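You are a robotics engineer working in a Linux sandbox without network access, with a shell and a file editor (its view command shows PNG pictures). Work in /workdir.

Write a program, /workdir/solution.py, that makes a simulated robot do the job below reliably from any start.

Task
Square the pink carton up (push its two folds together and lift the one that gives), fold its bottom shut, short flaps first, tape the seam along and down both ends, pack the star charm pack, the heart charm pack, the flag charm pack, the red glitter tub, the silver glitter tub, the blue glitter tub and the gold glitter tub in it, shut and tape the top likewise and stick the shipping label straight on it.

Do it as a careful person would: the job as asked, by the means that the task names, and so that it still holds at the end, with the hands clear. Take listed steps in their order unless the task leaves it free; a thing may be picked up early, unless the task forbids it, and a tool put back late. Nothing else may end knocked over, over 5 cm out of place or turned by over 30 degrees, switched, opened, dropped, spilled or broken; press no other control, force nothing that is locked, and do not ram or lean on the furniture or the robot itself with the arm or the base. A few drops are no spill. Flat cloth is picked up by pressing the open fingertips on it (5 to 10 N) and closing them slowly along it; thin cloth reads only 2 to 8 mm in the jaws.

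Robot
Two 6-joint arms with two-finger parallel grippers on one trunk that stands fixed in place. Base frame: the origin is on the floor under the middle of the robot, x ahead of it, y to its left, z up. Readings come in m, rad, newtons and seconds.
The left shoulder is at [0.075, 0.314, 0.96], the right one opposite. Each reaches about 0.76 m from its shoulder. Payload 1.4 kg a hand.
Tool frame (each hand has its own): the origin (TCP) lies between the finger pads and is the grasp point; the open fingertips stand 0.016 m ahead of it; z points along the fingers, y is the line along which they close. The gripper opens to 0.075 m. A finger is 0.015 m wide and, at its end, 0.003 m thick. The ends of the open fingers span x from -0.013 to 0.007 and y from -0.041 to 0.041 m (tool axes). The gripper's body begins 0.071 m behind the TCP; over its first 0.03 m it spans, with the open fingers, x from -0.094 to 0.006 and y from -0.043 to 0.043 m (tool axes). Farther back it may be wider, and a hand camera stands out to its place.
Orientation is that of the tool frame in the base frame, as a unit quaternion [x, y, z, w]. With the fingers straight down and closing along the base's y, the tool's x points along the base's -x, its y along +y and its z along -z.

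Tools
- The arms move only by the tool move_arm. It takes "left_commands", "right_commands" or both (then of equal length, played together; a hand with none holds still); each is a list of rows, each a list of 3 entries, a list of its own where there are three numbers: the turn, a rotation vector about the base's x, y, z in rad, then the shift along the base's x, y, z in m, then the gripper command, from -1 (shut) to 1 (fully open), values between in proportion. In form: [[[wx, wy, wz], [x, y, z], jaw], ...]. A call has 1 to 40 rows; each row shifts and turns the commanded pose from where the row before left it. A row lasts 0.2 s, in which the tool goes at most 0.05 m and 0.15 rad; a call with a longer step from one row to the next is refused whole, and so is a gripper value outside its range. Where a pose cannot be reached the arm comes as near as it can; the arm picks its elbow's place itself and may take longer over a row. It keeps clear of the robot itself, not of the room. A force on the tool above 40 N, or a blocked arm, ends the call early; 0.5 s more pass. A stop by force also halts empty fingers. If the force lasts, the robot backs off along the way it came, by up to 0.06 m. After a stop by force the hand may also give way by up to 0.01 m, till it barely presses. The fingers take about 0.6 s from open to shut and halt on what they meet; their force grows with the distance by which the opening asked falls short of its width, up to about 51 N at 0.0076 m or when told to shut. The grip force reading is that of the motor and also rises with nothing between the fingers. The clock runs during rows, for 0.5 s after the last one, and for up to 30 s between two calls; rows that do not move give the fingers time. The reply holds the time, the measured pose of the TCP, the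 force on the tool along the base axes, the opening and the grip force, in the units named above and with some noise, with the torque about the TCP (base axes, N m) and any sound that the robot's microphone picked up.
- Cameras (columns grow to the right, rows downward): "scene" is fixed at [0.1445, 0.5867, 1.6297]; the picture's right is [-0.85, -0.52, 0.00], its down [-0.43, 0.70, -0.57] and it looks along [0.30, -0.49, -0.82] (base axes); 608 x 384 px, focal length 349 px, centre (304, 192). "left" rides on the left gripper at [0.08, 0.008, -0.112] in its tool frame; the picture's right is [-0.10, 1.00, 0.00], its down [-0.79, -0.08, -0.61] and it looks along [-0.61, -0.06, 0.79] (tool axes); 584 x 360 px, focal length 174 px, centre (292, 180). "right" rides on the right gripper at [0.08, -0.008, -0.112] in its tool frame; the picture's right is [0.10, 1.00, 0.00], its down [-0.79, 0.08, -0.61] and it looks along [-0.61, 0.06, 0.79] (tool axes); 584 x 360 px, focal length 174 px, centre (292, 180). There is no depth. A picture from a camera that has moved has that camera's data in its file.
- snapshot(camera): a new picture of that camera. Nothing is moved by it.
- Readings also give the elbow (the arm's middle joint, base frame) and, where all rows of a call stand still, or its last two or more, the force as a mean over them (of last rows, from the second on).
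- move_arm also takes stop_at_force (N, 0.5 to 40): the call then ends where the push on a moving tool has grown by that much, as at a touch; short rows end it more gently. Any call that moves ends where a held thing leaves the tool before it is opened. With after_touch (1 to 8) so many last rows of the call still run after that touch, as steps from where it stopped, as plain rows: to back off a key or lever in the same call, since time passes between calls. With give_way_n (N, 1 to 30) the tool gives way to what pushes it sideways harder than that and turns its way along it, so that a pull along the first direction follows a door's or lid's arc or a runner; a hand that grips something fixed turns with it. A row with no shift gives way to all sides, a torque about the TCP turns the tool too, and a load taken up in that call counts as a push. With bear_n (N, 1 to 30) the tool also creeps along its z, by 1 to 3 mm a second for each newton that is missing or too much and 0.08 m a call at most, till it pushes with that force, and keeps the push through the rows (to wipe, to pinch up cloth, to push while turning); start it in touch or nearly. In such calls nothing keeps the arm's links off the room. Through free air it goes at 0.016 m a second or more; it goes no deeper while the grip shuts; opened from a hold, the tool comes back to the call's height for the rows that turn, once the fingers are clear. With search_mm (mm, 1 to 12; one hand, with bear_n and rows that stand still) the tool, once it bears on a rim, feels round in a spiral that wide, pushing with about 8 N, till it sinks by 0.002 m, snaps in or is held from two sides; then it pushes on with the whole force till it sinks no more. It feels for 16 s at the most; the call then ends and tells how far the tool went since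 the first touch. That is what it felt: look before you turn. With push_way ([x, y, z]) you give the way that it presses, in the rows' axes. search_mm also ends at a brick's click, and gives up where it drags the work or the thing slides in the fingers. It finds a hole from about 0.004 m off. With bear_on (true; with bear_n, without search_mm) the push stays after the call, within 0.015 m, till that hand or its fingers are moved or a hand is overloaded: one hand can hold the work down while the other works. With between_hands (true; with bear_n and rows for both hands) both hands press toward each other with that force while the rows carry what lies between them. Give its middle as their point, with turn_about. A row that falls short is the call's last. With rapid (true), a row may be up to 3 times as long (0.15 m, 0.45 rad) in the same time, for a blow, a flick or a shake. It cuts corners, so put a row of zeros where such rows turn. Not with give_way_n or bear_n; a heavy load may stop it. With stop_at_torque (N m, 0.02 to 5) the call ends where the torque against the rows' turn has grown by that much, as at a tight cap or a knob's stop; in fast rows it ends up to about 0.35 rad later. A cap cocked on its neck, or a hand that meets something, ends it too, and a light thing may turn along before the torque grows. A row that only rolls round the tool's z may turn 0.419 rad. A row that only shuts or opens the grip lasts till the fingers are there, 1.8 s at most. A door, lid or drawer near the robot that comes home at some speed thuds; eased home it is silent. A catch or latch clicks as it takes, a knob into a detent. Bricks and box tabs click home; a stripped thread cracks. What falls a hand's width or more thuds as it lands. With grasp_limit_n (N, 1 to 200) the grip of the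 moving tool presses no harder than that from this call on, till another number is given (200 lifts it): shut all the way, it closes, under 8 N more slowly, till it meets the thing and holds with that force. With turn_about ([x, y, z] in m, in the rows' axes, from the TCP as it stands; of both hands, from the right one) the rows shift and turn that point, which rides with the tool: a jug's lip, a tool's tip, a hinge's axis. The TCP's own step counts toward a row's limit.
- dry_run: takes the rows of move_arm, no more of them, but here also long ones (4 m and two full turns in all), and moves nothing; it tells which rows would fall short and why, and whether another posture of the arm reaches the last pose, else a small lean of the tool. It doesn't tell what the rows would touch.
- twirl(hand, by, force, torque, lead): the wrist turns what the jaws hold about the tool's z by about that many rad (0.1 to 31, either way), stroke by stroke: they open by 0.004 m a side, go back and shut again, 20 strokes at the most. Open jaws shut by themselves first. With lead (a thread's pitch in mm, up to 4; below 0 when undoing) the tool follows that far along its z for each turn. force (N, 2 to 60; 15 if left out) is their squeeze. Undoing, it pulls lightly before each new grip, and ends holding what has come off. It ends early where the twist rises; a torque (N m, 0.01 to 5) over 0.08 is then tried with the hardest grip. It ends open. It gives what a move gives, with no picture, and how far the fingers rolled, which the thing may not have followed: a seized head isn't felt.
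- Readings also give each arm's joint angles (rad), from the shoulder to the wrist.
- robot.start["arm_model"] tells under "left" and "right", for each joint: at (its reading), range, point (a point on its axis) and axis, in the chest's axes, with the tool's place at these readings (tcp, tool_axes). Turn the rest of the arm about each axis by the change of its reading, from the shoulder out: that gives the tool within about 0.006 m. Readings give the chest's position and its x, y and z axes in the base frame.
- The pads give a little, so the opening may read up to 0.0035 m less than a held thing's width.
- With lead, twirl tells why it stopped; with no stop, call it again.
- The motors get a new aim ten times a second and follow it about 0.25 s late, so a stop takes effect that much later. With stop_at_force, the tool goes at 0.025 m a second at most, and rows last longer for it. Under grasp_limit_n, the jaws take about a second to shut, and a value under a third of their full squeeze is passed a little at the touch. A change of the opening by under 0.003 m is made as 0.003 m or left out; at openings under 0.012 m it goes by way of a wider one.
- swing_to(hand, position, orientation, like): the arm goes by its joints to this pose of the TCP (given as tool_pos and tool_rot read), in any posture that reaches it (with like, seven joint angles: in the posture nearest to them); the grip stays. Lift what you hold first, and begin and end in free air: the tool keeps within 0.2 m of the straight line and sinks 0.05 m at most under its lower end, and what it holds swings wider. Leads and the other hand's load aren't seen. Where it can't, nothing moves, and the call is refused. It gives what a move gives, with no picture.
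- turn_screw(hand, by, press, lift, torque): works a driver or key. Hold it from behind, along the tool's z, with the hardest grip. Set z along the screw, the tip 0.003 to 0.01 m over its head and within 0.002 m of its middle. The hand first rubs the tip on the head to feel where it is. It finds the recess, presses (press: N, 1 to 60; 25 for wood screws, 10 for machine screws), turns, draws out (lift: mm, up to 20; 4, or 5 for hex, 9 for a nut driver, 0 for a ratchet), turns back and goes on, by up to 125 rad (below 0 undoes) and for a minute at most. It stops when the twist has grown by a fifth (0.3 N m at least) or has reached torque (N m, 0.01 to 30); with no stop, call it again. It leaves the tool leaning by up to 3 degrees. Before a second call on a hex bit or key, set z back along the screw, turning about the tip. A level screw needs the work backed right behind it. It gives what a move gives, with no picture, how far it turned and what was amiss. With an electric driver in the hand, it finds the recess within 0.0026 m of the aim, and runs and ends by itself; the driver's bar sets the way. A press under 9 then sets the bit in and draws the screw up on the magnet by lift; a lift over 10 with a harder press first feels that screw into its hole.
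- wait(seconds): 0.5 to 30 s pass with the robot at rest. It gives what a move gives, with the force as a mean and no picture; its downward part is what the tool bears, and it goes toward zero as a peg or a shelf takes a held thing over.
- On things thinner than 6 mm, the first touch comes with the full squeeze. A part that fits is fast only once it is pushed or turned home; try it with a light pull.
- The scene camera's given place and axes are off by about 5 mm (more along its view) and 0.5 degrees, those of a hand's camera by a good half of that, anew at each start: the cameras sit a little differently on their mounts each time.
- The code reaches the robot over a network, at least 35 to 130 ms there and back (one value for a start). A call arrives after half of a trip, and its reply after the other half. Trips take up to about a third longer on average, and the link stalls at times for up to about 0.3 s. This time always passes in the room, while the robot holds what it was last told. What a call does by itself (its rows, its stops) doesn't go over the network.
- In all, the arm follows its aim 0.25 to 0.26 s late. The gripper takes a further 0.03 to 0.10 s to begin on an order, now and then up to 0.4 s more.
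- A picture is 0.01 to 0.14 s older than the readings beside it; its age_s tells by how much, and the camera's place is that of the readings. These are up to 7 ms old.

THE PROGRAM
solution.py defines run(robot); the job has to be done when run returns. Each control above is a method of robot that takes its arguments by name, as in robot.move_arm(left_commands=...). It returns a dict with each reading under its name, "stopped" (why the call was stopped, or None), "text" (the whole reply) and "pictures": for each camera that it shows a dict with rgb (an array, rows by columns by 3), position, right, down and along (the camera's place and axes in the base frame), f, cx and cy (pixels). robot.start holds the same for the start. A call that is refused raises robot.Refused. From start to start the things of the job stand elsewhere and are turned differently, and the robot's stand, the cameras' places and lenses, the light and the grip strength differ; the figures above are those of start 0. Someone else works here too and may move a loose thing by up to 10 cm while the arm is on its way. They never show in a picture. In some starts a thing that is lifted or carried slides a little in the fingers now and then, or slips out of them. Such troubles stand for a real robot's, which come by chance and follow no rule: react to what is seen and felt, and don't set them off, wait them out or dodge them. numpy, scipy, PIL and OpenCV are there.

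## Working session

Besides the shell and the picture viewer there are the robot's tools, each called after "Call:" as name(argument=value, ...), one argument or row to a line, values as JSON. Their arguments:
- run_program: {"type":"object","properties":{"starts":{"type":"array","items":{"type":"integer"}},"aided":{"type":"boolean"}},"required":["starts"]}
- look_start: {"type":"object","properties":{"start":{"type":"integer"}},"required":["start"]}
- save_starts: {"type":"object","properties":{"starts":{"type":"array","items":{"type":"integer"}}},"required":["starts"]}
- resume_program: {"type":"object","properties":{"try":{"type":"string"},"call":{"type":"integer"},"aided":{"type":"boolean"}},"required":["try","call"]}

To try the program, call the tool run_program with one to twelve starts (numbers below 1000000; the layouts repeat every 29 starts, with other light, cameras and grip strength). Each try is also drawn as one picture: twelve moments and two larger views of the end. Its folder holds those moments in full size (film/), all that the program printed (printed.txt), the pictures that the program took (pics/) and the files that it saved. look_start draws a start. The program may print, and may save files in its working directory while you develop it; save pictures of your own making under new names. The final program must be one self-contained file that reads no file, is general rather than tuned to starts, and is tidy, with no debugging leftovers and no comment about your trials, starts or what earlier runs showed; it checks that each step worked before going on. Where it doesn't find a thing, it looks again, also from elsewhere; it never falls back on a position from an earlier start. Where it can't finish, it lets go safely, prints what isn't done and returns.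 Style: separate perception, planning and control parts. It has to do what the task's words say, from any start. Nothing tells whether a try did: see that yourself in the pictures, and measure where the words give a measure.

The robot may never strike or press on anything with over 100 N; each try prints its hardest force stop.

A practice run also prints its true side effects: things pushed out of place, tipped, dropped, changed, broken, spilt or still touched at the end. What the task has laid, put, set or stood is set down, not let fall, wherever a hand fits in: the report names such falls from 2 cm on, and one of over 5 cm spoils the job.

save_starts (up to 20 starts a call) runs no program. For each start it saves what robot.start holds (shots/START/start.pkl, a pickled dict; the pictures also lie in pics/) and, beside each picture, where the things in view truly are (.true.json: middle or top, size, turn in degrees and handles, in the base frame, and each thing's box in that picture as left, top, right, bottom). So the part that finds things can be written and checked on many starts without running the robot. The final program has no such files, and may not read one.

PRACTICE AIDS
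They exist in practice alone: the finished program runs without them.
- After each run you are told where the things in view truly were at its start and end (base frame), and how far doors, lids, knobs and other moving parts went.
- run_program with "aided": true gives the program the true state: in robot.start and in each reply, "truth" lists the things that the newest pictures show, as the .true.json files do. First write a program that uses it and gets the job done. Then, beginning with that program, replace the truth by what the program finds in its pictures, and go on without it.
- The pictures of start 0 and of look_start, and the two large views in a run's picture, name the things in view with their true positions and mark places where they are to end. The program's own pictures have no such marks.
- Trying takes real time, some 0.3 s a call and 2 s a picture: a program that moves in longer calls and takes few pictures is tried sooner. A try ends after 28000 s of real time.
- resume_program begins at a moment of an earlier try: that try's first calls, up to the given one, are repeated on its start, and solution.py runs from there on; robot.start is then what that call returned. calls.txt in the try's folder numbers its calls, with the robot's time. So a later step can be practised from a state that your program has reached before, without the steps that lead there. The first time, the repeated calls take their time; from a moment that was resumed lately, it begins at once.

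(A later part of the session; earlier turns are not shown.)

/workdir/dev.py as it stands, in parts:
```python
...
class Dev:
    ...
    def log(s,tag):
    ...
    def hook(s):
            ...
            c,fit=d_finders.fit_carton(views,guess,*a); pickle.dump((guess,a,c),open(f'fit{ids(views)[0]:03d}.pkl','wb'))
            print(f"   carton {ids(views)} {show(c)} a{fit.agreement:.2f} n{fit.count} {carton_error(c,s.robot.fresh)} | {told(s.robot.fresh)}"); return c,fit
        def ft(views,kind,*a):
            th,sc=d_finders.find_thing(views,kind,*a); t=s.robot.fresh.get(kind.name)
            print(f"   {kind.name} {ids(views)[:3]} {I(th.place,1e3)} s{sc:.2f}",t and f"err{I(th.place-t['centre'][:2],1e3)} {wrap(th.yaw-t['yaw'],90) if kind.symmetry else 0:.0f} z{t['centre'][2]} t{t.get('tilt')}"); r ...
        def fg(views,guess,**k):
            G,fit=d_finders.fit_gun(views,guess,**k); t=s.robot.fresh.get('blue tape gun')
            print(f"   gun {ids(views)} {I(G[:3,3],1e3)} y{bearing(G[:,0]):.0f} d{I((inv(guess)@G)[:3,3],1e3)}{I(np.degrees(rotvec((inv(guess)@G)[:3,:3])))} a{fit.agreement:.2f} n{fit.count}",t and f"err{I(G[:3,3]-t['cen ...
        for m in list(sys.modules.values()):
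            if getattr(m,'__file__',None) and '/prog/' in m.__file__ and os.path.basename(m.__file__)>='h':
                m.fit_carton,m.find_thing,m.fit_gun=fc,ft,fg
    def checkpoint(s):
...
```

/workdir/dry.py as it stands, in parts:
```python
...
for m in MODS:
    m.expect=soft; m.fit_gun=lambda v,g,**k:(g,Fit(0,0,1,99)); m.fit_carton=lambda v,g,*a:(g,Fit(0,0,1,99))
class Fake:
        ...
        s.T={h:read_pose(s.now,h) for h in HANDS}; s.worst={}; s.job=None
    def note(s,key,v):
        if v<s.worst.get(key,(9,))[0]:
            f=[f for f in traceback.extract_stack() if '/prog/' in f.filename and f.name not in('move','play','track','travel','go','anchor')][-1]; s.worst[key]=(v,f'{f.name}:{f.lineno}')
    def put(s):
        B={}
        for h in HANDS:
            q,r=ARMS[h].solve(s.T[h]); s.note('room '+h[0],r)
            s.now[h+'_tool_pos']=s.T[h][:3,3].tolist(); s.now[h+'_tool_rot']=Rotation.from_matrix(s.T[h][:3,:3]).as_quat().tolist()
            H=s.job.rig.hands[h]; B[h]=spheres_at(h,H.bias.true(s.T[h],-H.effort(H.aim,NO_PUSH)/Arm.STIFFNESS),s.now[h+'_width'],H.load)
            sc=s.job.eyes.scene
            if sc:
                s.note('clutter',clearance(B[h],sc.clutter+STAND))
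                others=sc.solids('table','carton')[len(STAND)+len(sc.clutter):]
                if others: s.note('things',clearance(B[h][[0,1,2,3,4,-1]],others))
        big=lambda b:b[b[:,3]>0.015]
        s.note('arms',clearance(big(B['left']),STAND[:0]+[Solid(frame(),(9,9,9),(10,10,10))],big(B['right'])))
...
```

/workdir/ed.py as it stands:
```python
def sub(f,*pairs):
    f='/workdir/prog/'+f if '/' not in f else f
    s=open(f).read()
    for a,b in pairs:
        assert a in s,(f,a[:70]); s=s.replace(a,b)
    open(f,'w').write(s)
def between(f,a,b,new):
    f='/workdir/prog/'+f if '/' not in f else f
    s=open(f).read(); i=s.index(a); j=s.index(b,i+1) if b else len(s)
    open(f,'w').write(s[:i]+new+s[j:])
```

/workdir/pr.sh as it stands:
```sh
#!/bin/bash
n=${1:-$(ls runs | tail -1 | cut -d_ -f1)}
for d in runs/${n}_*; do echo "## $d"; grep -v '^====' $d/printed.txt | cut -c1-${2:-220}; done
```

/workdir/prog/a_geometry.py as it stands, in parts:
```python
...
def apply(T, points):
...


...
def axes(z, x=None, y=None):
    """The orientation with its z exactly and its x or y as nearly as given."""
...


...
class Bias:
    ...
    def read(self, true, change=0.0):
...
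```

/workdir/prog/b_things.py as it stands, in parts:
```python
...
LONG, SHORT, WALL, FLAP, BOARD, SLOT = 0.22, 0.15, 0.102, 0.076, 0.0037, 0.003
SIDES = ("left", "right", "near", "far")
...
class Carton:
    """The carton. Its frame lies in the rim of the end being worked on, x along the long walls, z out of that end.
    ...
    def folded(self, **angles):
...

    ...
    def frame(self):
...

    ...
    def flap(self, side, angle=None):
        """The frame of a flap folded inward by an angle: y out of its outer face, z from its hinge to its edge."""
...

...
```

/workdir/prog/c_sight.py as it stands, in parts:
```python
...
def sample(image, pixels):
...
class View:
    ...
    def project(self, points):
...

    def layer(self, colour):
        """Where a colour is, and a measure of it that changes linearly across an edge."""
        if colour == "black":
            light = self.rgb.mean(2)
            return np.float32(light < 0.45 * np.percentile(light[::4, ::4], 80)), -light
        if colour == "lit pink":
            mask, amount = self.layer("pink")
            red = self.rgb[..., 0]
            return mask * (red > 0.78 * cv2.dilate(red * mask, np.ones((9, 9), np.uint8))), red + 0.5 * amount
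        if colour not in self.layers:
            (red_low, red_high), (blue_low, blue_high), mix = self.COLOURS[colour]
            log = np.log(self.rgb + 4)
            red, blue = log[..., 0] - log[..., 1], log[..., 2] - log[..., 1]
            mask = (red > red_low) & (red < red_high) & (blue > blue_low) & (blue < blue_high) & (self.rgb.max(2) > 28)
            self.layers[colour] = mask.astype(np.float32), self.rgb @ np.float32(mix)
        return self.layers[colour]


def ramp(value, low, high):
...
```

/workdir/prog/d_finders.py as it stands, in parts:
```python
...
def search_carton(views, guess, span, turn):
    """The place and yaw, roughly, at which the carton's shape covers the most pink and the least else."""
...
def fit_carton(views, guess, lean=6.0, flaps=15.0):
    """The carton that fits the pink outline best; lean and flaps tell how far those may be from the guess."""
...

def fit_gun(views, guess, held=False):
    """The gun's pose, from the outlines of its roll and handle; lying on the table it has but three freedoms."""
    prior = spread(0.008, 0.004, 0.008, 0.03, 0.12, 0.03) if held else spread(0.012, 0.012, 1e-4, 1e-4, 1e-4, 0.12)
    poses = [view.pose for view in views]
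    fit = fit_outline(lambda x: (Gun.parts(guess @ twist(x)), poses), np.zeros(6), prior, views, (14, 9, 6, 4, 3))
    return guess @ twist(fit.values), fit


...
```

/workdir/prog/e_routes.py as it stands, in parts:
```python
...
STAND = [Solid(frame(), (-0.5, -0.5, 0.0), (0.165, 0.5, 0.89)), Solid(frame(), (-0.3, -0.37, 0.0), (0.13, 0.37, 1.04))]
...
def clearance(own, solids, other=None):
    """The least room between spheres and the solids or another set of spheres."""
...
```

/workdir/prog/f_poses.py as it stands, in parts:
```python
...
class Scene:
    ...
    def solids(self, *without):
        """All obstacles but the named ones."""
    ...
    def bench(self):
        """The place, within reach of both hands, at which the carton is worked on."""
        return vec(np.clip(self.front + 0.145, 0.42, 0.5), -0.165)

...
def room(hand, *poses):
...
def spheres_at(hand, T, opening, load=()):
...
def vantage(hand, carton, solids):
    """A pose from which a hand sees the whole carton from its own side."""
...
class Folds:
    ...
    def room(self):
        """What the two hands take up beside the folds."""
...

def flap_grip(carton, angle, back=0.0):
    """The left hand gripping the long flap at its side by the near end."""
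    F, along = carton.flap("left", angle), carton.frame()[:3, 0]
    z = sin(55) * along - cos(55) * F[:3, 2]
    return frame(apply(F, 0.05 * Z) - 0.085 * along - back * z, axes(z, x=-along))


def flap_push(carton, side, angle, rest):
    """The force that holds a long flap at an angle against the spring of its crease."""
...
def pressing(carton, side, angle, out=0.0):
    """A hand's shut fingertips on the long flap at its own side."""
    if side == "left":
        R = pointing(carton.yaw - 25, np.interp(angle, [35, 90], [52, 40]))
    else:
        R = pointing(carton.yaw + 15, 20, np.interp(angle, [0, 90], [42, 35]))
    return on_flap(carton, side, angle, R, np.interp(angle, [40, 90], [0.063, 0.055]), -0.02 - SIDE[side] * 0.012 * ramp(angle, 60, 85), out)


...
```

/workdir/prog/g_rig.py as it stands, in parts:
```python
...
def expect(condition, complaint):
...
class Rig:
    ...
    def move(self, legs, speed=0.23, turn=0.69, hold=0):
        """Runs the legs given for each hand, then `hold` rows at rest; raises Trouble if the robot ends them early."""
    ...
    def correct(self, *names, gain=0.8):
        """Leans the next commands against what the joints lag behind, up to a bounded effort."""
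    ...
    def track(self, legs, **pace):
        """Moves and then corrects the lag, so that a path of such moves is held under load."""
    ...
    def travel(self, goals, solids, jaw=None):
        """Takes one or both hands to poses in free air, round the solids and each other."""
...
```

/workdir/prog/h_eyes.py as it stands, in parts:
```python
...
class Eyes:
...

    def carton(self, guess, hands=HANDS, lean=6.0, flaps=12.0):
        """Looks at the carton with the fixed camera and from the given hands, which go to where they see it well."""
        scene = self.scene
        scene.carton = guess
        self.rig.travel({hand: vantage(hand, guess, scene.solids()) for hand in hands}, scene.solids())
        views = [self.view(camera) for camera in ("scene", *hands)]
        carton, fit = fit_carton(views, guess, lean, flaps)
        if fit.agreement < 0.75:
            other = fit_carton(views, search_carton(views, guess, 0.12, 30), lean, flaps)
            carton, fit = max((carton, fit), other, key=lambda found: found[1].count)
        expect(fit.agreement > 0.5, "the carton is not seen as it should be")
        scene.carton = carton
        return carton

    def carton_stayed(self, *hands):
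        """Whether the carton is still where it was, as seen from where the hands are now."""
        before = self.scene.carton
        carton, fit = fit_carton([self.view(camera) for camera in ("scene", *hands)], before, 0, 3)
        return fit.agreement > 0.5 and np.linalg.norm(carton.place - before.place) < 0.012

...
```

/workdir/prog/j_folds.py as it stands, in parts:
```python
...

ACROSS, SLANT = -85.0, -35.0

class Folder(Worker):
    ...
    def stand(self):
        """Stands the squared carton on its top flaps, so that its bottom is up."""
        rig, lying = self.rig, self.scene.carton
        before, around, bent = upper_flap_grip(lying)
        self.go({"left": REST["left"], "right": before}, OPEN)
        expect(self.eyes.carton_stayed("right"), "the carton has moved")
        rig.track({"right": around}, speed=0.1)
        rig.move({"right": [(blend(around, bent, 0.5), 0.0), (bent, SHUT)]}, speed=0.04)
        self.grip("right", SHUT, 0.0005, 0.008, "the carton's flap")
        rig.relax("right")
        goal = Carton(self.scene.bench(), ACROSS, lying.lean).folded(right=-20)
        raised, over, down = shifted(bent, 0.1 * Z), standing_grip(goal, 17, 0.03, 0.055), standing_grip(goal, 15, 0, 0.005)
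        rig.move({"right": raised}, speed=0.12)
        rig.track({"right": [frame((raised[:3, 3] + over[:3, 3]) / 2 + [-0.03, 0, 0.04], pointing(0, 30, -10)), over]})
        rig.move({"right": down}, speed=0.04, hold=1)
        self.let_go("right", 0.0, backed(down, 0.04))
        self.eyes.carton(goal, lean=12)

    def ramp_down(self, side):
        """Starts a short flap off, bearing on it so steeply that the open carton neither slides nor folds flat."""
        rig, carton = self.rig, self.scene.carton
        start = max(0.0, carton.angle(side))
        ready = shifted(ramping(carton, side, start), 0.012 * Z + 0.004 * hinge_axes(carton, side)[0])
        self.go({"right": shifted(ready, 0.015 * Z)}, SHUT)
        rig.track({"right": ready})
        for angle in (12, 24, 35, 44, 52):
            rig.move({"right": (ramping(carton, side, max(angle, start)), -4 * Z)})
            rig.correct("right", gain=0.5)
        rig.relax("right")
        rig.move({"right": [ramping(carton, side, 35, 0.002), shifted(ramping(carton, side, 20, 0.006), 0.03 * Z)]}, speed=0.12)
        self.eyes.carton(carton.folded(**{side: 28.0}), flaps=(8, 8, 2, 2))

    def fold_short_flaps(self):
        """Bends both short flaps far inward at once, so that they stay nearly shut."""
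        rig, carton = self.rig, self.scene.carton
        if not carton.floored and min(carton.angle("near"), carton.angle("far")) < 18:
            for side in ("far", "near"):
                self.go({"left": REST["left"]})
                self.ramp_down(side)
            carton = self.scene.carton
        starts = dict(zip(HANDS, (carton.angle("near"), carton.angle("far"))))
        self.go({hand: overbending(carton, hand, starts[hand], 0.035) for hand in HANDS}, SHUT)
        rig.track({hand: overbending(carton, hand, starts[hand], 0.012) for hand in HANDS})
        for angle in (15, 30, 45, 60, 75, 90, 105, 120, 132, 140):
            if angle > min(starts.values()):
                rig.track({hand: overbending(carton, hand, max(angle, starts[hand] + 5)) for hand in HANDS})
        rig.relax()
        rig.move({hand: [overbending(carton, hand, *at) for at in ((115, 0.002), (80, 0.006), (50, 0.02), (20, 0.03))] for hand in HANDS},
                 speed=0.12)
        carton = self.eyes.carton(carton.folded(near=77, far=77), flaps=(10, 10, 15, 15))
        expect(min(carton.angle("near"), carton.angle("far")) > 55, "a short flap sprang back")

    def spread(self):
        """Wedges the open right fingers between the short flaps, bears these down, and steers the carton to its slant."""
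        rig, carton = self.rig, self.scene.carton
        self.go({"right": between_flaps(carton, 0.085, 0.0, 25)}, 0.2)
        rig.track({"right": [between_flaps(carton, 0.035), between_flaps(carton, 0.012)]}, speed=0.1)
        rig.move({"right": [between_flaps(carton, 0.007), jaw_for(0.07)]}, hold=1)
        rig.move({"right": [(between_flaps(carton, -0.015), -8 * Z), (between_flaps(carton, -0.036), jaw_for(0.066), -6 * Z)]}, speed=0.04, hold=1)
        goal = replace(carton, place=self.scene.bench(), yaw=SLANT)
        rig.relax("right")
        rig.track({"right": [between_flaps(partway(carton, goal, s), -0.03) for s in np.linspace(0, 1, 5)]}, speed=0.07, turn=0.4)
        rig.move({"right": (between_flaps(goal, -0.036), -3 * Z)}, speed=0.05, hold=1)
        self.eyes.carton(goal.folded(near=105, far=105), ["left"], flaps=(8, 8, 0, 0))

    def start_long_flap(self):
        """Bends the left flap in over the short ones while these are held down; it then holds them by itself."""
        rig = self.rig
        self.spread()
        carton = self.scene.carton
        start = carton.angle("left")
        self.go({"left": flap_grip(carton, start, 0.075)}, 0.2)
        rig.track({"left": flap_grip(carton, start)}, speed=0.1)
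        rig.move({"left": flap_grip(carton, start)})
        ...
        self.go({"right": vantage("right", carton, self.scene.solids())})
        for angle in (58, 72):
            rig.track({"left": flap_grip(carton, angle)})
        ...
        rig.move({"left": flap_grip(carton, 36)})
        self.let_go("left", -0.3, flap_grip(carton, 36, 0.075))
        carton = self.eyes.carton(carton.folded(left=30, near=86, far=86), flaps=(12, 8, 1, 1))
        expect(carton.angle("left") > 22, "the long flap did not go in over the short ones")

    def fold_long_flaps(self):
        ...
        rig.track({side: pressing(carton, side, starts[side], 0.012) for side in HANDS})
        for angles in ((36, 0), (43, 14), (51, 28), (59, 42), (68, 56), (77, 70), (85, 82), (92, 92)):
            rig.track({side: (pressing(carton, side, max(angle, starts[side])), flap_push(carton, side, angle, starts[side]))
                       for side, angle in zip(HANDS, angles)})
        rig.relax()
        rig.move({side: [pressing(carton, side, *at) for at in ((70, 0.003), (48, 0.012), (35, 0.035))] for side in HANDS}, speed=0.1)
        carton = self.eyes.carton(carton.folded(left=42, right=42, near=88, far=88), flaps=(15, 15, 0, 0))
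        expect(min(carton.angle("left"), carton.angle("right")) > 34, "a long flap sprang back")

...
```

```bash
cd /workdir && python3 - <<'EOF'
from ed import *
sub('prog/d_finders.py',('''def fit_gun(views, guess, held=False):''','''def flap_angle(views, carton, side):
    """The angle at which the edges of a flap, whose cut faces stand out pale, lie best on edges in the pictures."""
    half, angles = (LONG if side in HANDS else SHORT) / 2 - SLOT, np.arange(-45, 96, 1.5)
    edges = [(x, 0, FLAP) for x in np.linspace(0.004 - half, half - 0.004, 30)]
    edges += [(x, BOARD / 2, z) for x in (-half, half) for z in np.linspace(0.025, FLAP - 0.004, 8)]
    points, score = np.array([apply(carton.flap(side, angle), edges) for angle in angles]), 0
    for view in views:
        pixels = view.project(points)
        score = score + ((sample(view.edges(), pixels) - 0.3) * (sample(view.clear, pixels) > 0.99)).sum(1)
    return angles[score.argmax()] - 2


def fit_gun(views, guess, held=False):'''))
sub('prog/c_sight.py',('''    def layer(self, colour):
        """Where a colour is,''','''    def edges(self):
        if "edges" not in self.layers:
            green = np.log(self.rgb[..., 1] + 20)
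            slope = np.hypot(cv2.Sobel(green, -1, 1, 0), cv2.Sobel(green, -1, 0, 1)) / 8
            self.layers["edges"] = cv2.GaussianBlur(np.float32(ramp(slope, 0.015, 0.1)), (0, 0), 1.0)
        return self.layers["edges"]

    def layer(self, colour):
        """Where a colour is,'''))
between('prog/h_eyes.py','    def carton(self, guess','    def carton_stayed','''    def carton(self, guess, hands=HANDS, lean=6.0, loose=()):
        """Looks at the carton with the fixed camera and from the given hands, which go to where they see it well.

        `loose` names the flaps whose angles are to be measured.
        """
        scene = self.scene
        scene.carton = guess
        self.rig.travel({hand: vantage(hand, guess, scene.solids()) for hand in hands}, scene.solids())
        views = [self.view(camera) for camera in ("scene", *hands)]
        doubts = [12 if side in loose else 2 for side in SIDES]
        carton, fit = fit_carton(views, guess, lean, doubts)
        if fit.agreement < 0.75:
            other = fit_carton(views, search_carton(views, guess, 0.12, 30), lean, doubts)
            carton, fit = max((carton, fit), other, key=lambda found: found[1].count)
        for again in (True, False):
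            fitted, carton = carton, carton.folded(**{side: flap_angle(views, carton, side) for side in loose})
            if not again or max(abs(np.subtract(carton.flaps, fitted.flaps))) < 9:
                break
            carton, fit = fit_carton(views, carton, lean, 2)
        expect(fit.agreement > 0.55, "the carton is not seen as it should be")
        scene.carton = carton
        return carton

''')
sub('prog/j_folds.py',
("self.eyes.carton(goal, lean=12)","self.eyes.carton(goal, lean=12, loose=SIDES)"),
("flaps=(8, 8, 2, 2))","loose=SIDES)"),
("flaps=(10, 10, 15, 15))","loose=SIDES)"),
('["left"], flaps=(8, 8, 0, 0))','["left"])'),
("flaps=(12, 8, 1, 1))","loose=HANDS)"),
("flaps=(15, 15, 0, 0))","loose=HANDS)"),
("carton.folded(near=77, far=77)","carton.folded(near=73, far=73)"),
('''        for angles in ((36, 0), (43, 14), (51, 28), (59, 42), (68, 56), (77, 70), (85, 82), (92, 92)):
            rig.track({side: (pressing(carton, side, max(angle, starts[side])), flap_push(carton, side, angle, starts[side]))
                       for side, angle in zip(HANDS, angles)})
''','''        for angles in ((38, -3), (48, 6), (60, 9), (74, 9), (86, 9), (93, 9)):
            rig.track({side: (pressing(carton, side, max(angle, starts[side])), flap_push(carton, side, angle, starts[side]))
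                       for side, angle in zip(HANDS, angles)})
        for angle in (24, 40, 56, 70, 82, 93):
            push = flap_push(carton, "right", angle, starts["right"])
            rig.move({"left": (pressing(carton, "left", 93), -10 * Z - 0.6 * push * [1, 1, 0]),
                      "right": (pressing(carton, "right", max(angle, starts["right"])), push)})
            rig.correct("right")
'''),
("(58, 72)","(58, 70)"))
sub('prog/f_poses.py',("z = sin(55) * along - cos(55) * F[:3, 2]","z = sin(66) * along - cos(66) * F[:3, 2]"),("- 0.085 * along - back * z","- 0.088 * along - back * z"),
("-0.02 - SIDE[side] * 0.012 * ramp(angle, 60, 85), out)","-0.02, out)"))
s=open('dev.py').read()
s=s.replace("        for m in list(sys.modules.values()):","        def fa(views,c,side):\n            a=d_finders.flap_angle(views,c,side); print(f'     {side}={a:.0f}',end=''); return a\n        for m in list(sys.modules.values()):").replace("m.fit_carton,m.find_thing,m.fit_gun=fc,ft,fg","m.fit_carton,m.find_thing,m.fit_gun,m.flap_angle=fc,ft,fg,fa")
open('dev.py','w').write(s)
s=open('dry.py').read()
s=s.replace("m.expect=soft;","m.expect=soft; m.flap_angle=lambda v,c,s:c.angle(s);")
s=s.replace("s.note('clutter',clearance(B[h],sc.clutter+STAND))","s.note('clutter',clearance(B[h],sc.clutter+STAND),f'{h[0]}{np.argmin([clearance(b[None],sc.clutter+STAND) for b in B[h]])}' if clearance(B[h],sc.clutter+STAND)<0.01 else '')")
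s=s.replace("def note(s,key,v):","def note(s,key,v,more=''):").replace("f'{f.name}:{f.lineno}')\n    def put","f'{f.name}:{f.lineno}{more and chr(47)+more}')\n    def put")
open('dry.py','w').write(s)
EOF
python3 dry.py -v -f "first long" 10 0 6
```

```text
10
t=219 cpu=6
   start the bottom's first long flap: room l 0.368@spread:99, clutter 0.022@start_long_flap:125, things 0.170@start_long_flap:116, room r 0.340@start_long_flap:122, arms 0.030@start_long_flap:122
   fold the bottom's long flaps: room l 0.383@carton:53, clutter 0.078@fold_long_flaps:143, things 0.202@fold_long_flaps:143, room r 0.408@carton:53, arms 0.017@fold_long_flaps:143
   hold the flaps shut: room l 0.300@hold_shut:155, clutter 0.073@hold_shut:155, things 0.238@hold_shut:159, room r 0.408@hold_shut:155, arms 0.071@hold_shut:155
0
t=217 cpu=7
   start the bottom's first long flap: room l 0.466@spread:99, clutter -0.002@start_long_flap:125/l14, things 0.128@start_long_flap:125, room r 0.354@carton:53, arms 0.030@start_long_flap:122
   fold the bottom's long flaps: room l 0.479@carton:53, clutter 0.031@fold_long_flaps:136, things 0.166@fold_long_flaps:143, room r 0.364@carton:53, arms 0.017@fold_long_flaps:143
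   hold the flaps shut: room l 0.522@hold_shut:155, clutter 0.088@hold_shut:155, things 0.190@hold_shut:159, room r 0.364@hold_shut:155, arms 0.071@hold_shut:155
6
t=239 cpu=8
   start the bottom's first long flap: room l 0.481@spread:99, clutter -0.011@start_long_flap:125/l14, things 0.131@start_long_flap:125, room r 0.339@carton:53, arms 0.030@start_long_flap:122
   fold the bottom's long flaps: room l 0.494@carton:53, clutter 0.021@fold_long_flaps:136, things 0.181@fold_long_flaps:143, room r 0.350@carton:53, arms 0.017@fold_long_flaps:143
   hold the flaps shut: room l 0.537@hold_shut:155, clutter 0.080@hold_shut:155, things 0.195@hold_shut:159, room r 0.350@hold_shut:155, arms 0.071@hold_shut:155
```

```bash
cd /workdir && cat > t34.py <<'EOF'
import sys; sys.path.insert(0,'/workdir/prog')
from z_job import *
for fl in (False,True):
 for x in (0.42,0.44,0.5):
  for yaw in (-28,-35,-42,-50):
    c=Carton(vec(x,-0.165),yaw,floored=fl); P=[flap_grip(c,a,b) for a,b in ((0,0.075),(0,0),(36,0),(36,0.075),(70,0))]
    print(fl,x,yaw,np.round([room('left',T) for T in P],2),np.round([clearance(spheres_at('left',T,0.01),STAND) for T in P],3),np.round([clearance(spheres_at('left',T,0.01),[TABLE_TOP]) for T in P],3))
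EOF
python3 t34.py
```

```text
False 0.42 -28 [0.81 0.95 0.67 0.54 0.38] [ 0.033  0.069  0.031 -0.01  -0.019] [0.202 0.171 0.167 0.192 0.157]
False 0.42 -35 [0.77 0.93 0.82 0.69 0.53] [ 0.06   0.076  0.035 -0.    -0.015] [0.202 0.171 0.167 0.192 0.157]
False 0.42 -42 [0.76 0.95 0.96 0.78 0.63] [ 0.079  0.086  0.043  0.015 -0.01 ] [0.202 0.171 0.167 0.192 0.157]
False 0.42 -50 [0.81 1.   0.91 0.7  0.54] [ 0.09   0.096  0.05   0.027 -0.   ] [0.202 0.171 0.167 0.192 0.157]
False 0.44 -28 [0.84 0.99 0.71 0.58 0.42] [ 0.053  0.078  0.044  0.003 -0.004] [0.202 0.171 0.167 0.192 0.157]
False 0.44 -35 [0.81 0.98 0.86 0.74 0.57] [ 0.078  0.086  0.048  0.016 -0.001] [0.202 0.171 0.167 0.192 0.157]
False 0.44 -42 [0.81 1.01 1.   0.81 0.64] [0.085 0.094 0.052 0.028 0.005] [0.202 0.171 0.167 0.192 0.157]
False 0.44 -50 [0.87 1.07 0.96 0.74 0.55] [0.099 0.103 0.061 0.038 0.015] [0.202 0.171 0.167 0.192 0.157]
False 0.5 -28 [0.96 1.17 0.81 0.7  0.53] [0.093 0.1   0.072 0.052 0.026] [0.202 0.171 0.167 0.192 0.157]
False 0.5 -35 [0.95 1.18 0.98 0.88 0.69] [0.101 0.107 0.076 0.055 0.03 ] [0.202 0.171 0.167 0.192 0.157]
False 0.5 -42 [0.98 1.22 1.14 0.92 0.68] [0.106 0.111 0.081 0.063 0.036] [0.202 0.171 0.167 0.192 0.157]
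False 0.5 -50 [1.07 1.29 1.1  0.87 0.61] [0.118 0.116 0.088 0.07  0.045] [0.202 0.171 0.167 0.192 0.157]
True 0.42 -28 [0.62 0.81 0.67 0.54 0.38] [-0.002  0.032  0.001 -0.041 -0.027] [0.128 0.097 0.093 0.118 0.083]
True 0.42 -35 [0.58 0.8  0.82 0.69 0.53] [ 0.017  0.045  0.007 -0.032 -0.022] [0.128 0.097 0.093 0.118 0.083]
True 0.42 -42 [0.58 0.82 0.82 0.65 0.4 ] [ 0.034  0.06   0.016 -0.019 -0.017] [0.128 0.097 0.093 0.118 0.083]
True 0.42 -50 [0.63 0.87 0.75 0.56 0.29] [ 0.051  0.072  0.03  -0.005 -0.012] [0.128 0.097 0.093 0.118 0.083]
True 0.44 -28 [0.66 0.86 0.71 0.58 0.42] [ 0.016  0.045  0.015 -0.025 -0.013] [0.128 0.097 0.093 0.118 0.083]
True 0.44 -35 [0.62 0.86 0.86 0.74 0.53] [ 0.032  0.059  0.022 -0.015 -0.009] [0.128 0.097 0.093 0.118 0.083]
True 0.44 -42 [0.63 0.88 0.83 0.68 0.41] [ 0.044  0.068  0.031 -0.004 -0.006] [0.128 0.097 0.093 0.118 0.083]
True 0.44 -50 [0.69 0.94 0.77 0.6  0.31] [0.064 0.082 0.04  0.005 0.003] [0.128 0.097 0.093 0.118 0.083]
True 0.5 -28 [0.79 1.04 0.81 0.7  0.53] [0.052 0.076 0.047 0.015 0.013] [0.128 0.097 0.093 0.118 0.083]
True 0.5 -35 [0.79 1.03 0.95 0.88 0.56] [0.065 0.087 0.053 0.02  0.02 ] [0.128 0.097 0.093 0.118 0.083]
True 0.5 -42 [0.82 1.04 0.88 0.8  0.47] [0.079 0.095 0.061 0.029 0.028] [0.128 0.097 0.093 0.118 0.083]
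True 0.5 -50 [0.9  1.09 0.84 0.75 0.39] [0.094 0.104 0.072 0.044 0.039] [0.128 0.097 0.093 0.118 0.083]
```

```bash
cd /workdir && python3 - <<'EOF'
from ed import *
sub('prog/j_folds.py',("-85.0, -35.0","-85.0, -40.0"))
sub('prog/f_poses.py',("np.clip(self.front + 0.145, 0.42, 0.5)","np.clip(self.front + 0.17, 0.445, 0.5)"),
("def flap_grip(carton, angle, back=0.0):","def flap_grip(carton, angle, off=0.0):"),
("frame(apply(F, 0.05 * Z) - 0.088 * along - back * z, axes(z, x=-along))","frame(apply(F, (0.05 + off) * Z) - (0.088 + 0.3 * off) * along, axes(z, x=-along))"))
sub('prog/j_folds.py',("flap_grip(carton, start, 0.075)","flap_grip(carton, start, 0.06)"),("flap_grip(carton, 36, 0.075)","flap_grip(carton, 36, 0.06)"))
EOF
python3 dry.py -f "square" 
```

```text
0 t=217 cpu=7
1
t=216 cpu=7
   fold the bottom's long flaps: room l 0.037@fold_long_flaps:139
   TROUBLE hold the flaps shut: the left hand can't reach where it has to go ['hold_shut:155', 'go:19', 'travel:191']
4
t=210 cpu=6
   square the carton up: clutter -0.018@square:28/l1
6 t=238 cpu=8
7
t=243 cpu=9
   square the carton up: clutter -0.022@square:39/l4
   stand it bottom up: clutter -0.083@stand:48/r11, room r 0.089@stand:48
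8
t=202 cpu=5
   fold the bottom's long flaps: room l 0.037@fold_long_flaps:139
   TROUBLE hold the flaps shut: the left hand can't reach where it has to go ['hold_shut:155', 'go:19', 'travel:191']
10
t=211 cpu=7
   fold the bottom's long flaps: room l 0.037@fold_long_flaps:139
   TROUBLE hold the flaps shut: the left hand can't reach where it has to go ['hold_shut:155', 'go:19', 'travel:191']
14
t=202 cpu=6
   fold the bottom's long flaps: room l 0.037@fold_long_flaps:139
   TROUBLE hold the flaps shut: the left hand can't reach where it has to go ['hold_shut:155', 'go:19', 'travel:191']
19
t=232 cpu=7
   fold the bottom's long flaps: room l 0.037@fold_long_flaps:139
   TROUBLE hold the flaps shut: the left hand can't reach where it has to go ['hold_shut:155', 'go:19', 'travel:191']
20
t=215 cpu=7
   fold the bottom's long flaps: room l 0.037@fold_long_flaps:139
   TROUBLE hold the flaps shut: the left hand can't reach where it has to go ['hold_shut:155', 'go:19', 'travel:191']
24
t=183 cpu=5
   fold the bottom's long flaps: room l 0.037@fold_long_flaps:139
   TROUBLE hold the flaps shut: the left hand can't reach where it has to go ['hold_shut:155', 'go:19', 'travel:191']
28
t=223 cpu=7
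   stand it bottom up: clutter -0.008@stand:48/r16
```

Call:
resume_program(
  try="043_start10",
  call=214,
  aided=true,
)

```text
start 10: the program ran to its end; ended at 352 s after 91 calls; force stops 0; side effects: parcel back bottom is still touched; parcel front bottom is still touched; picture: runs/045_start10/film.png
truly, at the start (base frame, m): pink carton middle [0.525, -0.135, 0.742], turned -90.0 degrees; star charm pack middle [0.608, 0.064, 0.753], turned 97.0 degrees; pink carton inside top [0.48, -0.135, 0.818], turned -90.0 degrees; heart charm pack middle [0.48, 0.141, 0.753], turned 152.0 degrees; flag charm pack middle [0.499, 0.049, 0.753], turned 60.0 degrees; red glitter tub middle [0.576, 0.169, 0.758], turned -143.0 degrees; silver glitter tub middle [0.391, 0.151, 0.758], turned -126.0 degrees; blue glitter tub middle [0.662, 0.222, 0.758], turned -32.0 degrees; gold glitter tub middle [0.388, 0.042, 0.758], turned 94.0 degrees; shipping label middle [0.673, 0.12, 0.815], turned -90.0 degrees; pink carton left bottom flap middle [0.44, -0.1, 0.748], turned to 0.0 degrees (shut 90.0, open 0.0); pink carton front bottom flap middle [0.436, -0.135, 0.742], turned to 0.0 degrees (shut 90.0, open 0.0); pink carton back bottom flap middle [0.436, -0.285, 0.751], turned to 0.0 degrees (shut 90.0, open 0.0); ball of twine middle [0.5, 0.35, 0.775], turned 40.0 degrees; pink carton left wall middle [0.525, -0.1, 0.748], turned to 2.0 degrees (shut 90.0, open 0.0); pink carton right bottom flap middle [0.44, -0.32, 0.744], turned to -0.0 degrees (shut 90.0, open 0.0)
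truly, at the end (base frame, m): pink carton middle [0.552, -0.072, 0.866], turned 148.0 degrees; pink carton inside top [0.511, -0.137, 0.911], turned 148.0 degrees; heart charm pack middle [0.483, 0.187, 0.753], turned 153.0 degrees; flag charm pack middle [0.409, 0.246, 0.753], turned 60.0 degrees; red glitter tub middle [0.576, 0.169, 0.758], turned -143.0 degrees; silver glitter tub middle [0.391, 0.151, 0.758], turned -126.0 degrees; blue glitter tub middle [0.662, 0.222, 0.758], turned -32.0 degrees; gold glitter tub middle [0.542, 0.245, 0.758], turned 154.0 degrees; shipping label middle [0.673, 0.12, 0.815], turned -90.0 degrees; pink carton right bottom flap middle [0.446, -0.097, 0.913], turned to 89.6 degrees (shut 90.0, open 0.0); pink carton right wall middle [0.414, -0.076, 0.866], turned to 87.7 degrees (shut 90.0, open 0.0); pink carton back bottom flap middle [0.486, -0.166, 0.919], turned to 87.9 degrees (shut 90.0, open 0.0); pink carton front bottom flap middle [0.532, -0.104, 0.919], turned to 87.5 degrees (shut 90.0, open 0.0); pink carton back wall middle [0.465, -0.199, 0.866], turned to 92.3 degrees (shut 90.0, open 0.0); pink carton left bottom flap middle [0.572, -0.173, 0.913], turned to 89.6 degrees (shut 90.0, open 0.0); pink carton right top flap middle [0.414, -0.076, 0.781], turned to 0.0 degrees (shut 90.0, open 0.0)
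truly, parts that move: pink carton left bottom flap turns from 90 (shut) to 0 (open) degrees: 0 at the start, 0 to 104.3 on the way, 89.6 at the end; pink carton front bottom flap turns from 90 (shut) to 0 (open) degrees: 0 at the start, -1.4 to 90.3 on the way, 87.5 at the end; pink carton back bottom flap turns from 90 (shut) to 0 (open) degrees: 0 at the start, -17.2 to 89.2 on the way, 87.9 at the end; pink carton left wall turns from 90 (shut) to 0 (open) degrees: 2 at the start, 2 to 89.3 on the way, 87.9 at the end; pink carton right bottom flap turns from 90 (shut) to 0 (open) degrees: -0 at the start, -0 to 111.2 on the way, 89.6 at the end; pink carton right wall turns from 90 (shut) to 0 (open) degrees: 87.4 at the start, 87.4 to 89.3 on the way, 87.7 at the end; pink carton back wall turns from 90 (shut) to 0 (open) degrees: 92.6 at the start, 90.7 to 92.6 on the way, 92.3 at the end; pink carton back top flap turns from 90 (shut) to 0 (open) degrees: 0.7 at the start, -0.7 to 6.4 on the way, 0.3 at the end
                                                                                                                                                                                                                                                                                                                                                                                                                                                                                                                                                                                                                                                                                                                                                                                                                                                                                                                                                                                                                                                                                                                                                                                                                                                                                                                                                                                                                    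                                                                                                                                                                                                                                                                                                                                                                                                                                                                                                                                                                                                                                                                                                                                                                                                                                                                                                                                                                                                                                                                                                                                                                              .
```

```bash
cd /workdir; ./pr.sh 045 230
```

```text
## runs/045_start10
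[282] spread:100 r(472,-189,943) e(-6,-1,-2) F(4,1,1) w45 | C(587,-194,866) y88 t90 bbf=-17 bw=93 lbf=69 lw=87 rbf=74 rw=87
[284] spread:101 r(477,-188,941) e(-2,-1,1) F(1,1,5) w69 | C(588,-196,866) y89 t90 bbf=-17 bw=93 lbf=69 lw=87 rbf=73 rw=87
[286] spread:102 r(471,-190,892) e(-7,-3,-5) F(2,1,3) w66 | C(583,-189,866) y92 t90 bbf=-17 bw=91 lbf=103 lw=89 rbf=111 rw=89
[290] spread:105 r(483,-191,905) e(3,-2,2) F(-6,-1,-1) w65 | C(550,-102,874) y144 t90 bbf=-17 bw=91 lbf=96 lw=89 rbf=109 rw=89
[291] spread:106 r(477,-188,895) e(-3,0,-2) F(0,0,2) w65 | C(543,-99,868) y145 t90 bbf=-17 bw=91 lbf=101 lw=89 rbf=110 rw=89
   carton [1, 2] (499,-165) y-36 l-0 f(2,-16,105,105) a0.74 n148 err(1,-3,-1) -0.9 | C(543,-99,868) y145 t90 bbf=-17 bw=91 lbf=101 lw=89 rbf=110 rw=89
   carton [1, 2] (499,-165) y-36 l-0 f(2,-16,105,105) a0.74 n149 err(1,-3,-1) -0.9 | C(543,-99,868) y145 t90 bbf=-17 bw=91 lbf=101 lw=89 rbf=110 rw=89
[296] start_long_flap:116 l(471,-50,971) e(0,2,3) F(0,0,2) w45 | C(543,-99,868) y145 t90 bbf=-17 bw=91 lbf=102 lw=89 rbf=110 rw=89
[297] start_long_flap:117 l(472,-52,970) e(1,0,2) F(-3,2,1) w45 | C(543,-99,868) y145 t90 bbf=-17 bw=91 lbf=102 lw=89 rbf=110 rw=89
[299] grip:28 l(473,-53,971) e(2,0,3) F(-3,4,0) w2 | C(544,-99,868) y145 t90 bbf=-17 bw=91 lbf=102 lw=89 rbf=110 rw=89
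[300] start_long_flap:120 l(465,-65,970) e(0,-3,4) F(-1,2,3) w2 | C(543,-101,870) y145 t91 bbf=-17 bw=91 fbf=11 lbf=102 lw=89 rbf=110 rw=89
[302] start_long_flap:120 l(457,-75,964) e(0,-4,3) F(-3,4,2) w3 | C(543,-102,869) y145 t91 bbf=-17 bw=91 fbf=28 lbf=102 lw=89 rbf=110 rw=89
[303] start_long_flap:120 l(455,-80,961) e(3,0,8) F(-1,3,4) w3 | C(551,-94,877) y147 t93 bbf=-17 bw=92 fbf=39 lbf=104 lw=88 rbf=111 rw=88
[306] start_long_flap:122 r(473,-208,1020) e(5,-1,-3) F(0,1,-2) w37 | C(555,-89,883) y148 t95 bbf=-17 bw=92 fbf=40 lbf=88 lw=88 rbf=83 rw=88
[309] start_long_flap:125 l(447,-85,947) e(0,0,2) F(-1,3,3) w3 | C(546,-91,871) y147 t92 bbf=-17 bw=92 fbf=57 lbf=89 rbf=86 rw=88
[310] start_long_flap:125 l(445,-87,935) e(0,2,0) F(1,0,3) w3 | C(546,-89,869) y147 t91 bbf=-17 bw=92 fbf=70 rbf=88 rw=88
[312] start_long_flap:127 l(457,-73,960) e(2,2,1) F(3,-4,0) w2 | C(547,-91,867) y147 t90 bbf=-17 bw=92 fbf=37 lbf=88 rbf=82 rw=88
[314] let_go:34 l(457,-73,959) e(2,2,0) F(-1,-1,0) w26 | C(547,-91,866) y147 t90 bbf=-17 bw=92 fbf=34 lbf=88 rbf=82 rw=88
[316] let_go:35 l(421,-98,1004) e(1,-5,-3) F(1,-1,-2) w26 | C(547,-91,866) y147 t90 bbf=-17 bw=92 fbf=34 lbf=88 rbf=82 rw=88
   carton [3, 4, 5] (504,-154) y-33 l2 f(37,-19,86,86) a0.76 n238 err(1,0,1) 0.2 | C(547,-91,866) y147 t90 bbf=-17 bw=92 fbf=34 lbf=88 rbf=82 rw=88
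     left=36     right=-22== 7 start the bottom's first long flap: t=320.0 call 259
[323] fold_long_flaps:137 l(510,-87,987) e(-4,-1,-3) F(2,-2,1) w0 r(411,-252,980) e(-1,0,2) F(1,-1,1) w0 | C(547,-91,866) y147 t90 bbf=-17 bw=92 fbf=34 lbf=88 lw=88 rbf=82 rw=88
[325] fold_long_flaps:139 l(508,-99,982) e(2,0,1) F(-5,5,-1) w0 r(428,-220,993) e(-2,3,1) F(-4,-1,0) w0 | C(549,-89,866) y147 t89 bbf=-8 bw=93 fbf=35 lbf=88 lw=87 rbf=82 rw=87
[326] fold_long_flaps:139 l(506,-108,978) e(5,-3,3) F(-5,6,-1) w0 r(434,-213,991) e(-2,1,-1) F(-5,-1,-2) w0 | C(552,-89,866) y146 t89 bbf=-4 bw=93 fbf=46 lbf=89 lw=87 rbf=84 rw=87
[327] fold_long_flaps:139 l(501,-113,968) e(2,-2,3) F(-3,6,2) w0 r(438,-212,990) e(0,-1,-2) F(-7,-2,-2) w0 | C(553,-86,866) y147 t89 bw=93 fbf=58 lbf=89 lw=87 rbf=86 rw=87
[328] fold_long_flaps:139 l(497,-119,953) e(1,-3,1) F(-2,4,4) w0 r(439,-212,990) e(1,-1,-2) F(-2,-2,-2) w0 | C(552,-82,866) y148 t90 bbf=-3 bw=93 fbf=73 lbf=89 lw=87 rbf=88 rw=87
[329] fold_long_flaps:139 l(494,-116,936) e(-2,2,-4) F(-4,4,4) w0 r(441,-212,992) e(3,-1,0) F(-3,0,-2) w0 | C(549,-73,866) y149 t90 bbf=-6 bw=93 fbf=90 lbf=90 lw=87 rbf=90 rw=87
[330] fold_long_flaps:139 l(493,-113,933) e(-3,5,-1) F(-5,6,7) w0 r(441,-211,992) e(3,0,0) F(4,-2,1) w0 | C(549,-73,866) y149 t90 bbf=-6 bw=93 fbf=90 lbf=90 lw=87 rbf=90 rw=87
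[331] fold_long_flaps:143 l(493,-114,932) e(-2,4,-2) F(0,3,17) w0 r(444,-195,989) e(-3,1,1) F(-6,-3,-1) w0 | C(549,-73,866) y149 t90 bbf=7 bw=93 fbf=90 lbf=90 lw=87 rbf=90 rw=87
[332] fold_long_flaps:143 l(493,-115,932) e(-3,4,-2) F(0,2,17) w0 r(452,-183,978) e(-4,-1,-1) F(-8,-4,0) w0 | C(549,-73,866) y149 t90 bbf=22 bw=93 fbf=90 lbf=90 lw=87 rbf=90 rw=87
[333] fold_long_flaps:143 l(493,-114,931) e(-2,4,-3) F(-3,6,16) w0 r(461,-172,969) e(-1,2,3) F(-3,-5,7) w0 | C(549,-73,866) y149 t90 bbf=39 bw=93 fbf=90 lbf=90 lw=87 rbf=90 rw=87
[334] fold_long_flaps:143 l(493,-114,931) e(-2,4,-3) F(-1,2,18) w0 r(466,-165,959) e(2,5,5) F(-2,-2,9) w0 | C(549,-73,866) y149 t90 bbf=56 bw=93 fbf=90 lbf=90 lw=87 rbf=90 rw=87
[335] fold_long_flaps:143 l(492,-116,931) e(-4,2,-3) F(-1,2,17) w0 r(469,-164,946) e(3,4,3) F(-1,0,7) w0 | C(547,-76,866) y149 t90 bbf=75 btf=3 bw=93 fbf=90 lbf=90 lw=87 rbf=90 rw=87
[337] fold_long_flaps:143 l(492,-118,931) e(-4,0,-3) F(-2,1,15) w0 r(467,-166,934) e(2,1,0) F(-2,2,7) w0 | C(545,-80,866) y149 t90 bbf=89 btf=6 bw=93 fbf=90 lbf=90 lw=87 rbf=90 rw=87
[339] fold_long_flaps:147 l(521,-71,996) e(-1,1,-6) F(6,-4,1) w0 r(442,-212,1001) e(4,-2,-2) F(2,0,-1) w0 | C(548,-75,866) y149 t90 bbf=44 bw=92 fbf=52 lbf=89 lw=88 rbf=88 rw=88
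   carton [6, 7, 8] (507,-137) y-32 l2 f(57,42,88,87) a0.88 n292 err(2,2,1) -0.6 | C(548,-75,866) y149 t90 bbf=44 bw=92 fbf=52 lbf=89 lw=88 rbf=88 rw=88
     left=55     right=43== 8 fold the bottom's long flaps: t=343.4 call 293
[346] hold_shut:156 l(442,-95,984) e(-2,3,-4) F(5,-5,2) w75 | C(548,-75,866) y149 t90 bbf=44 bw=92 fbf=52 lbf=89 lw=88 rbf=88 rw=88
[347] hold_shut:159 l(444,-99,967) e(0,-1,-2) F(4,-5,4) w62 | C(551,-73,866) y148 t90 bbf=57 bw=92 fbf=57 lbf=89 lw=88 rbf=89 rw=88
[348] hold_shut:159 l(445,-100,957) e(1,-3,-1) F(4,-4,7) w49 | C(552,-72,866) y148 t90 bbf=67 bw=92 fbf=69 lbf=89 rbf=89 rw=88
[350] hold_shut:159 l(446,-99,948) e(2,-1,2) F(-1,1,7) w42 | C(552,-72,866) y148 t90 bbf=76 bw=92 fbf=77 lbf=89 rbf=89 rw=88
[351] hold_shut:159 l(446,-98,937) e(2,0,1) F(0,0,9) w38 | C(552,-72,866) y148 t90 bbf=88 bw=92 fbf=87 lbf=90 rbf=90 rw=88
== 9 hold the flaps shut: t=352.0 call 305
                                                                                                                                                                                                                                      
```

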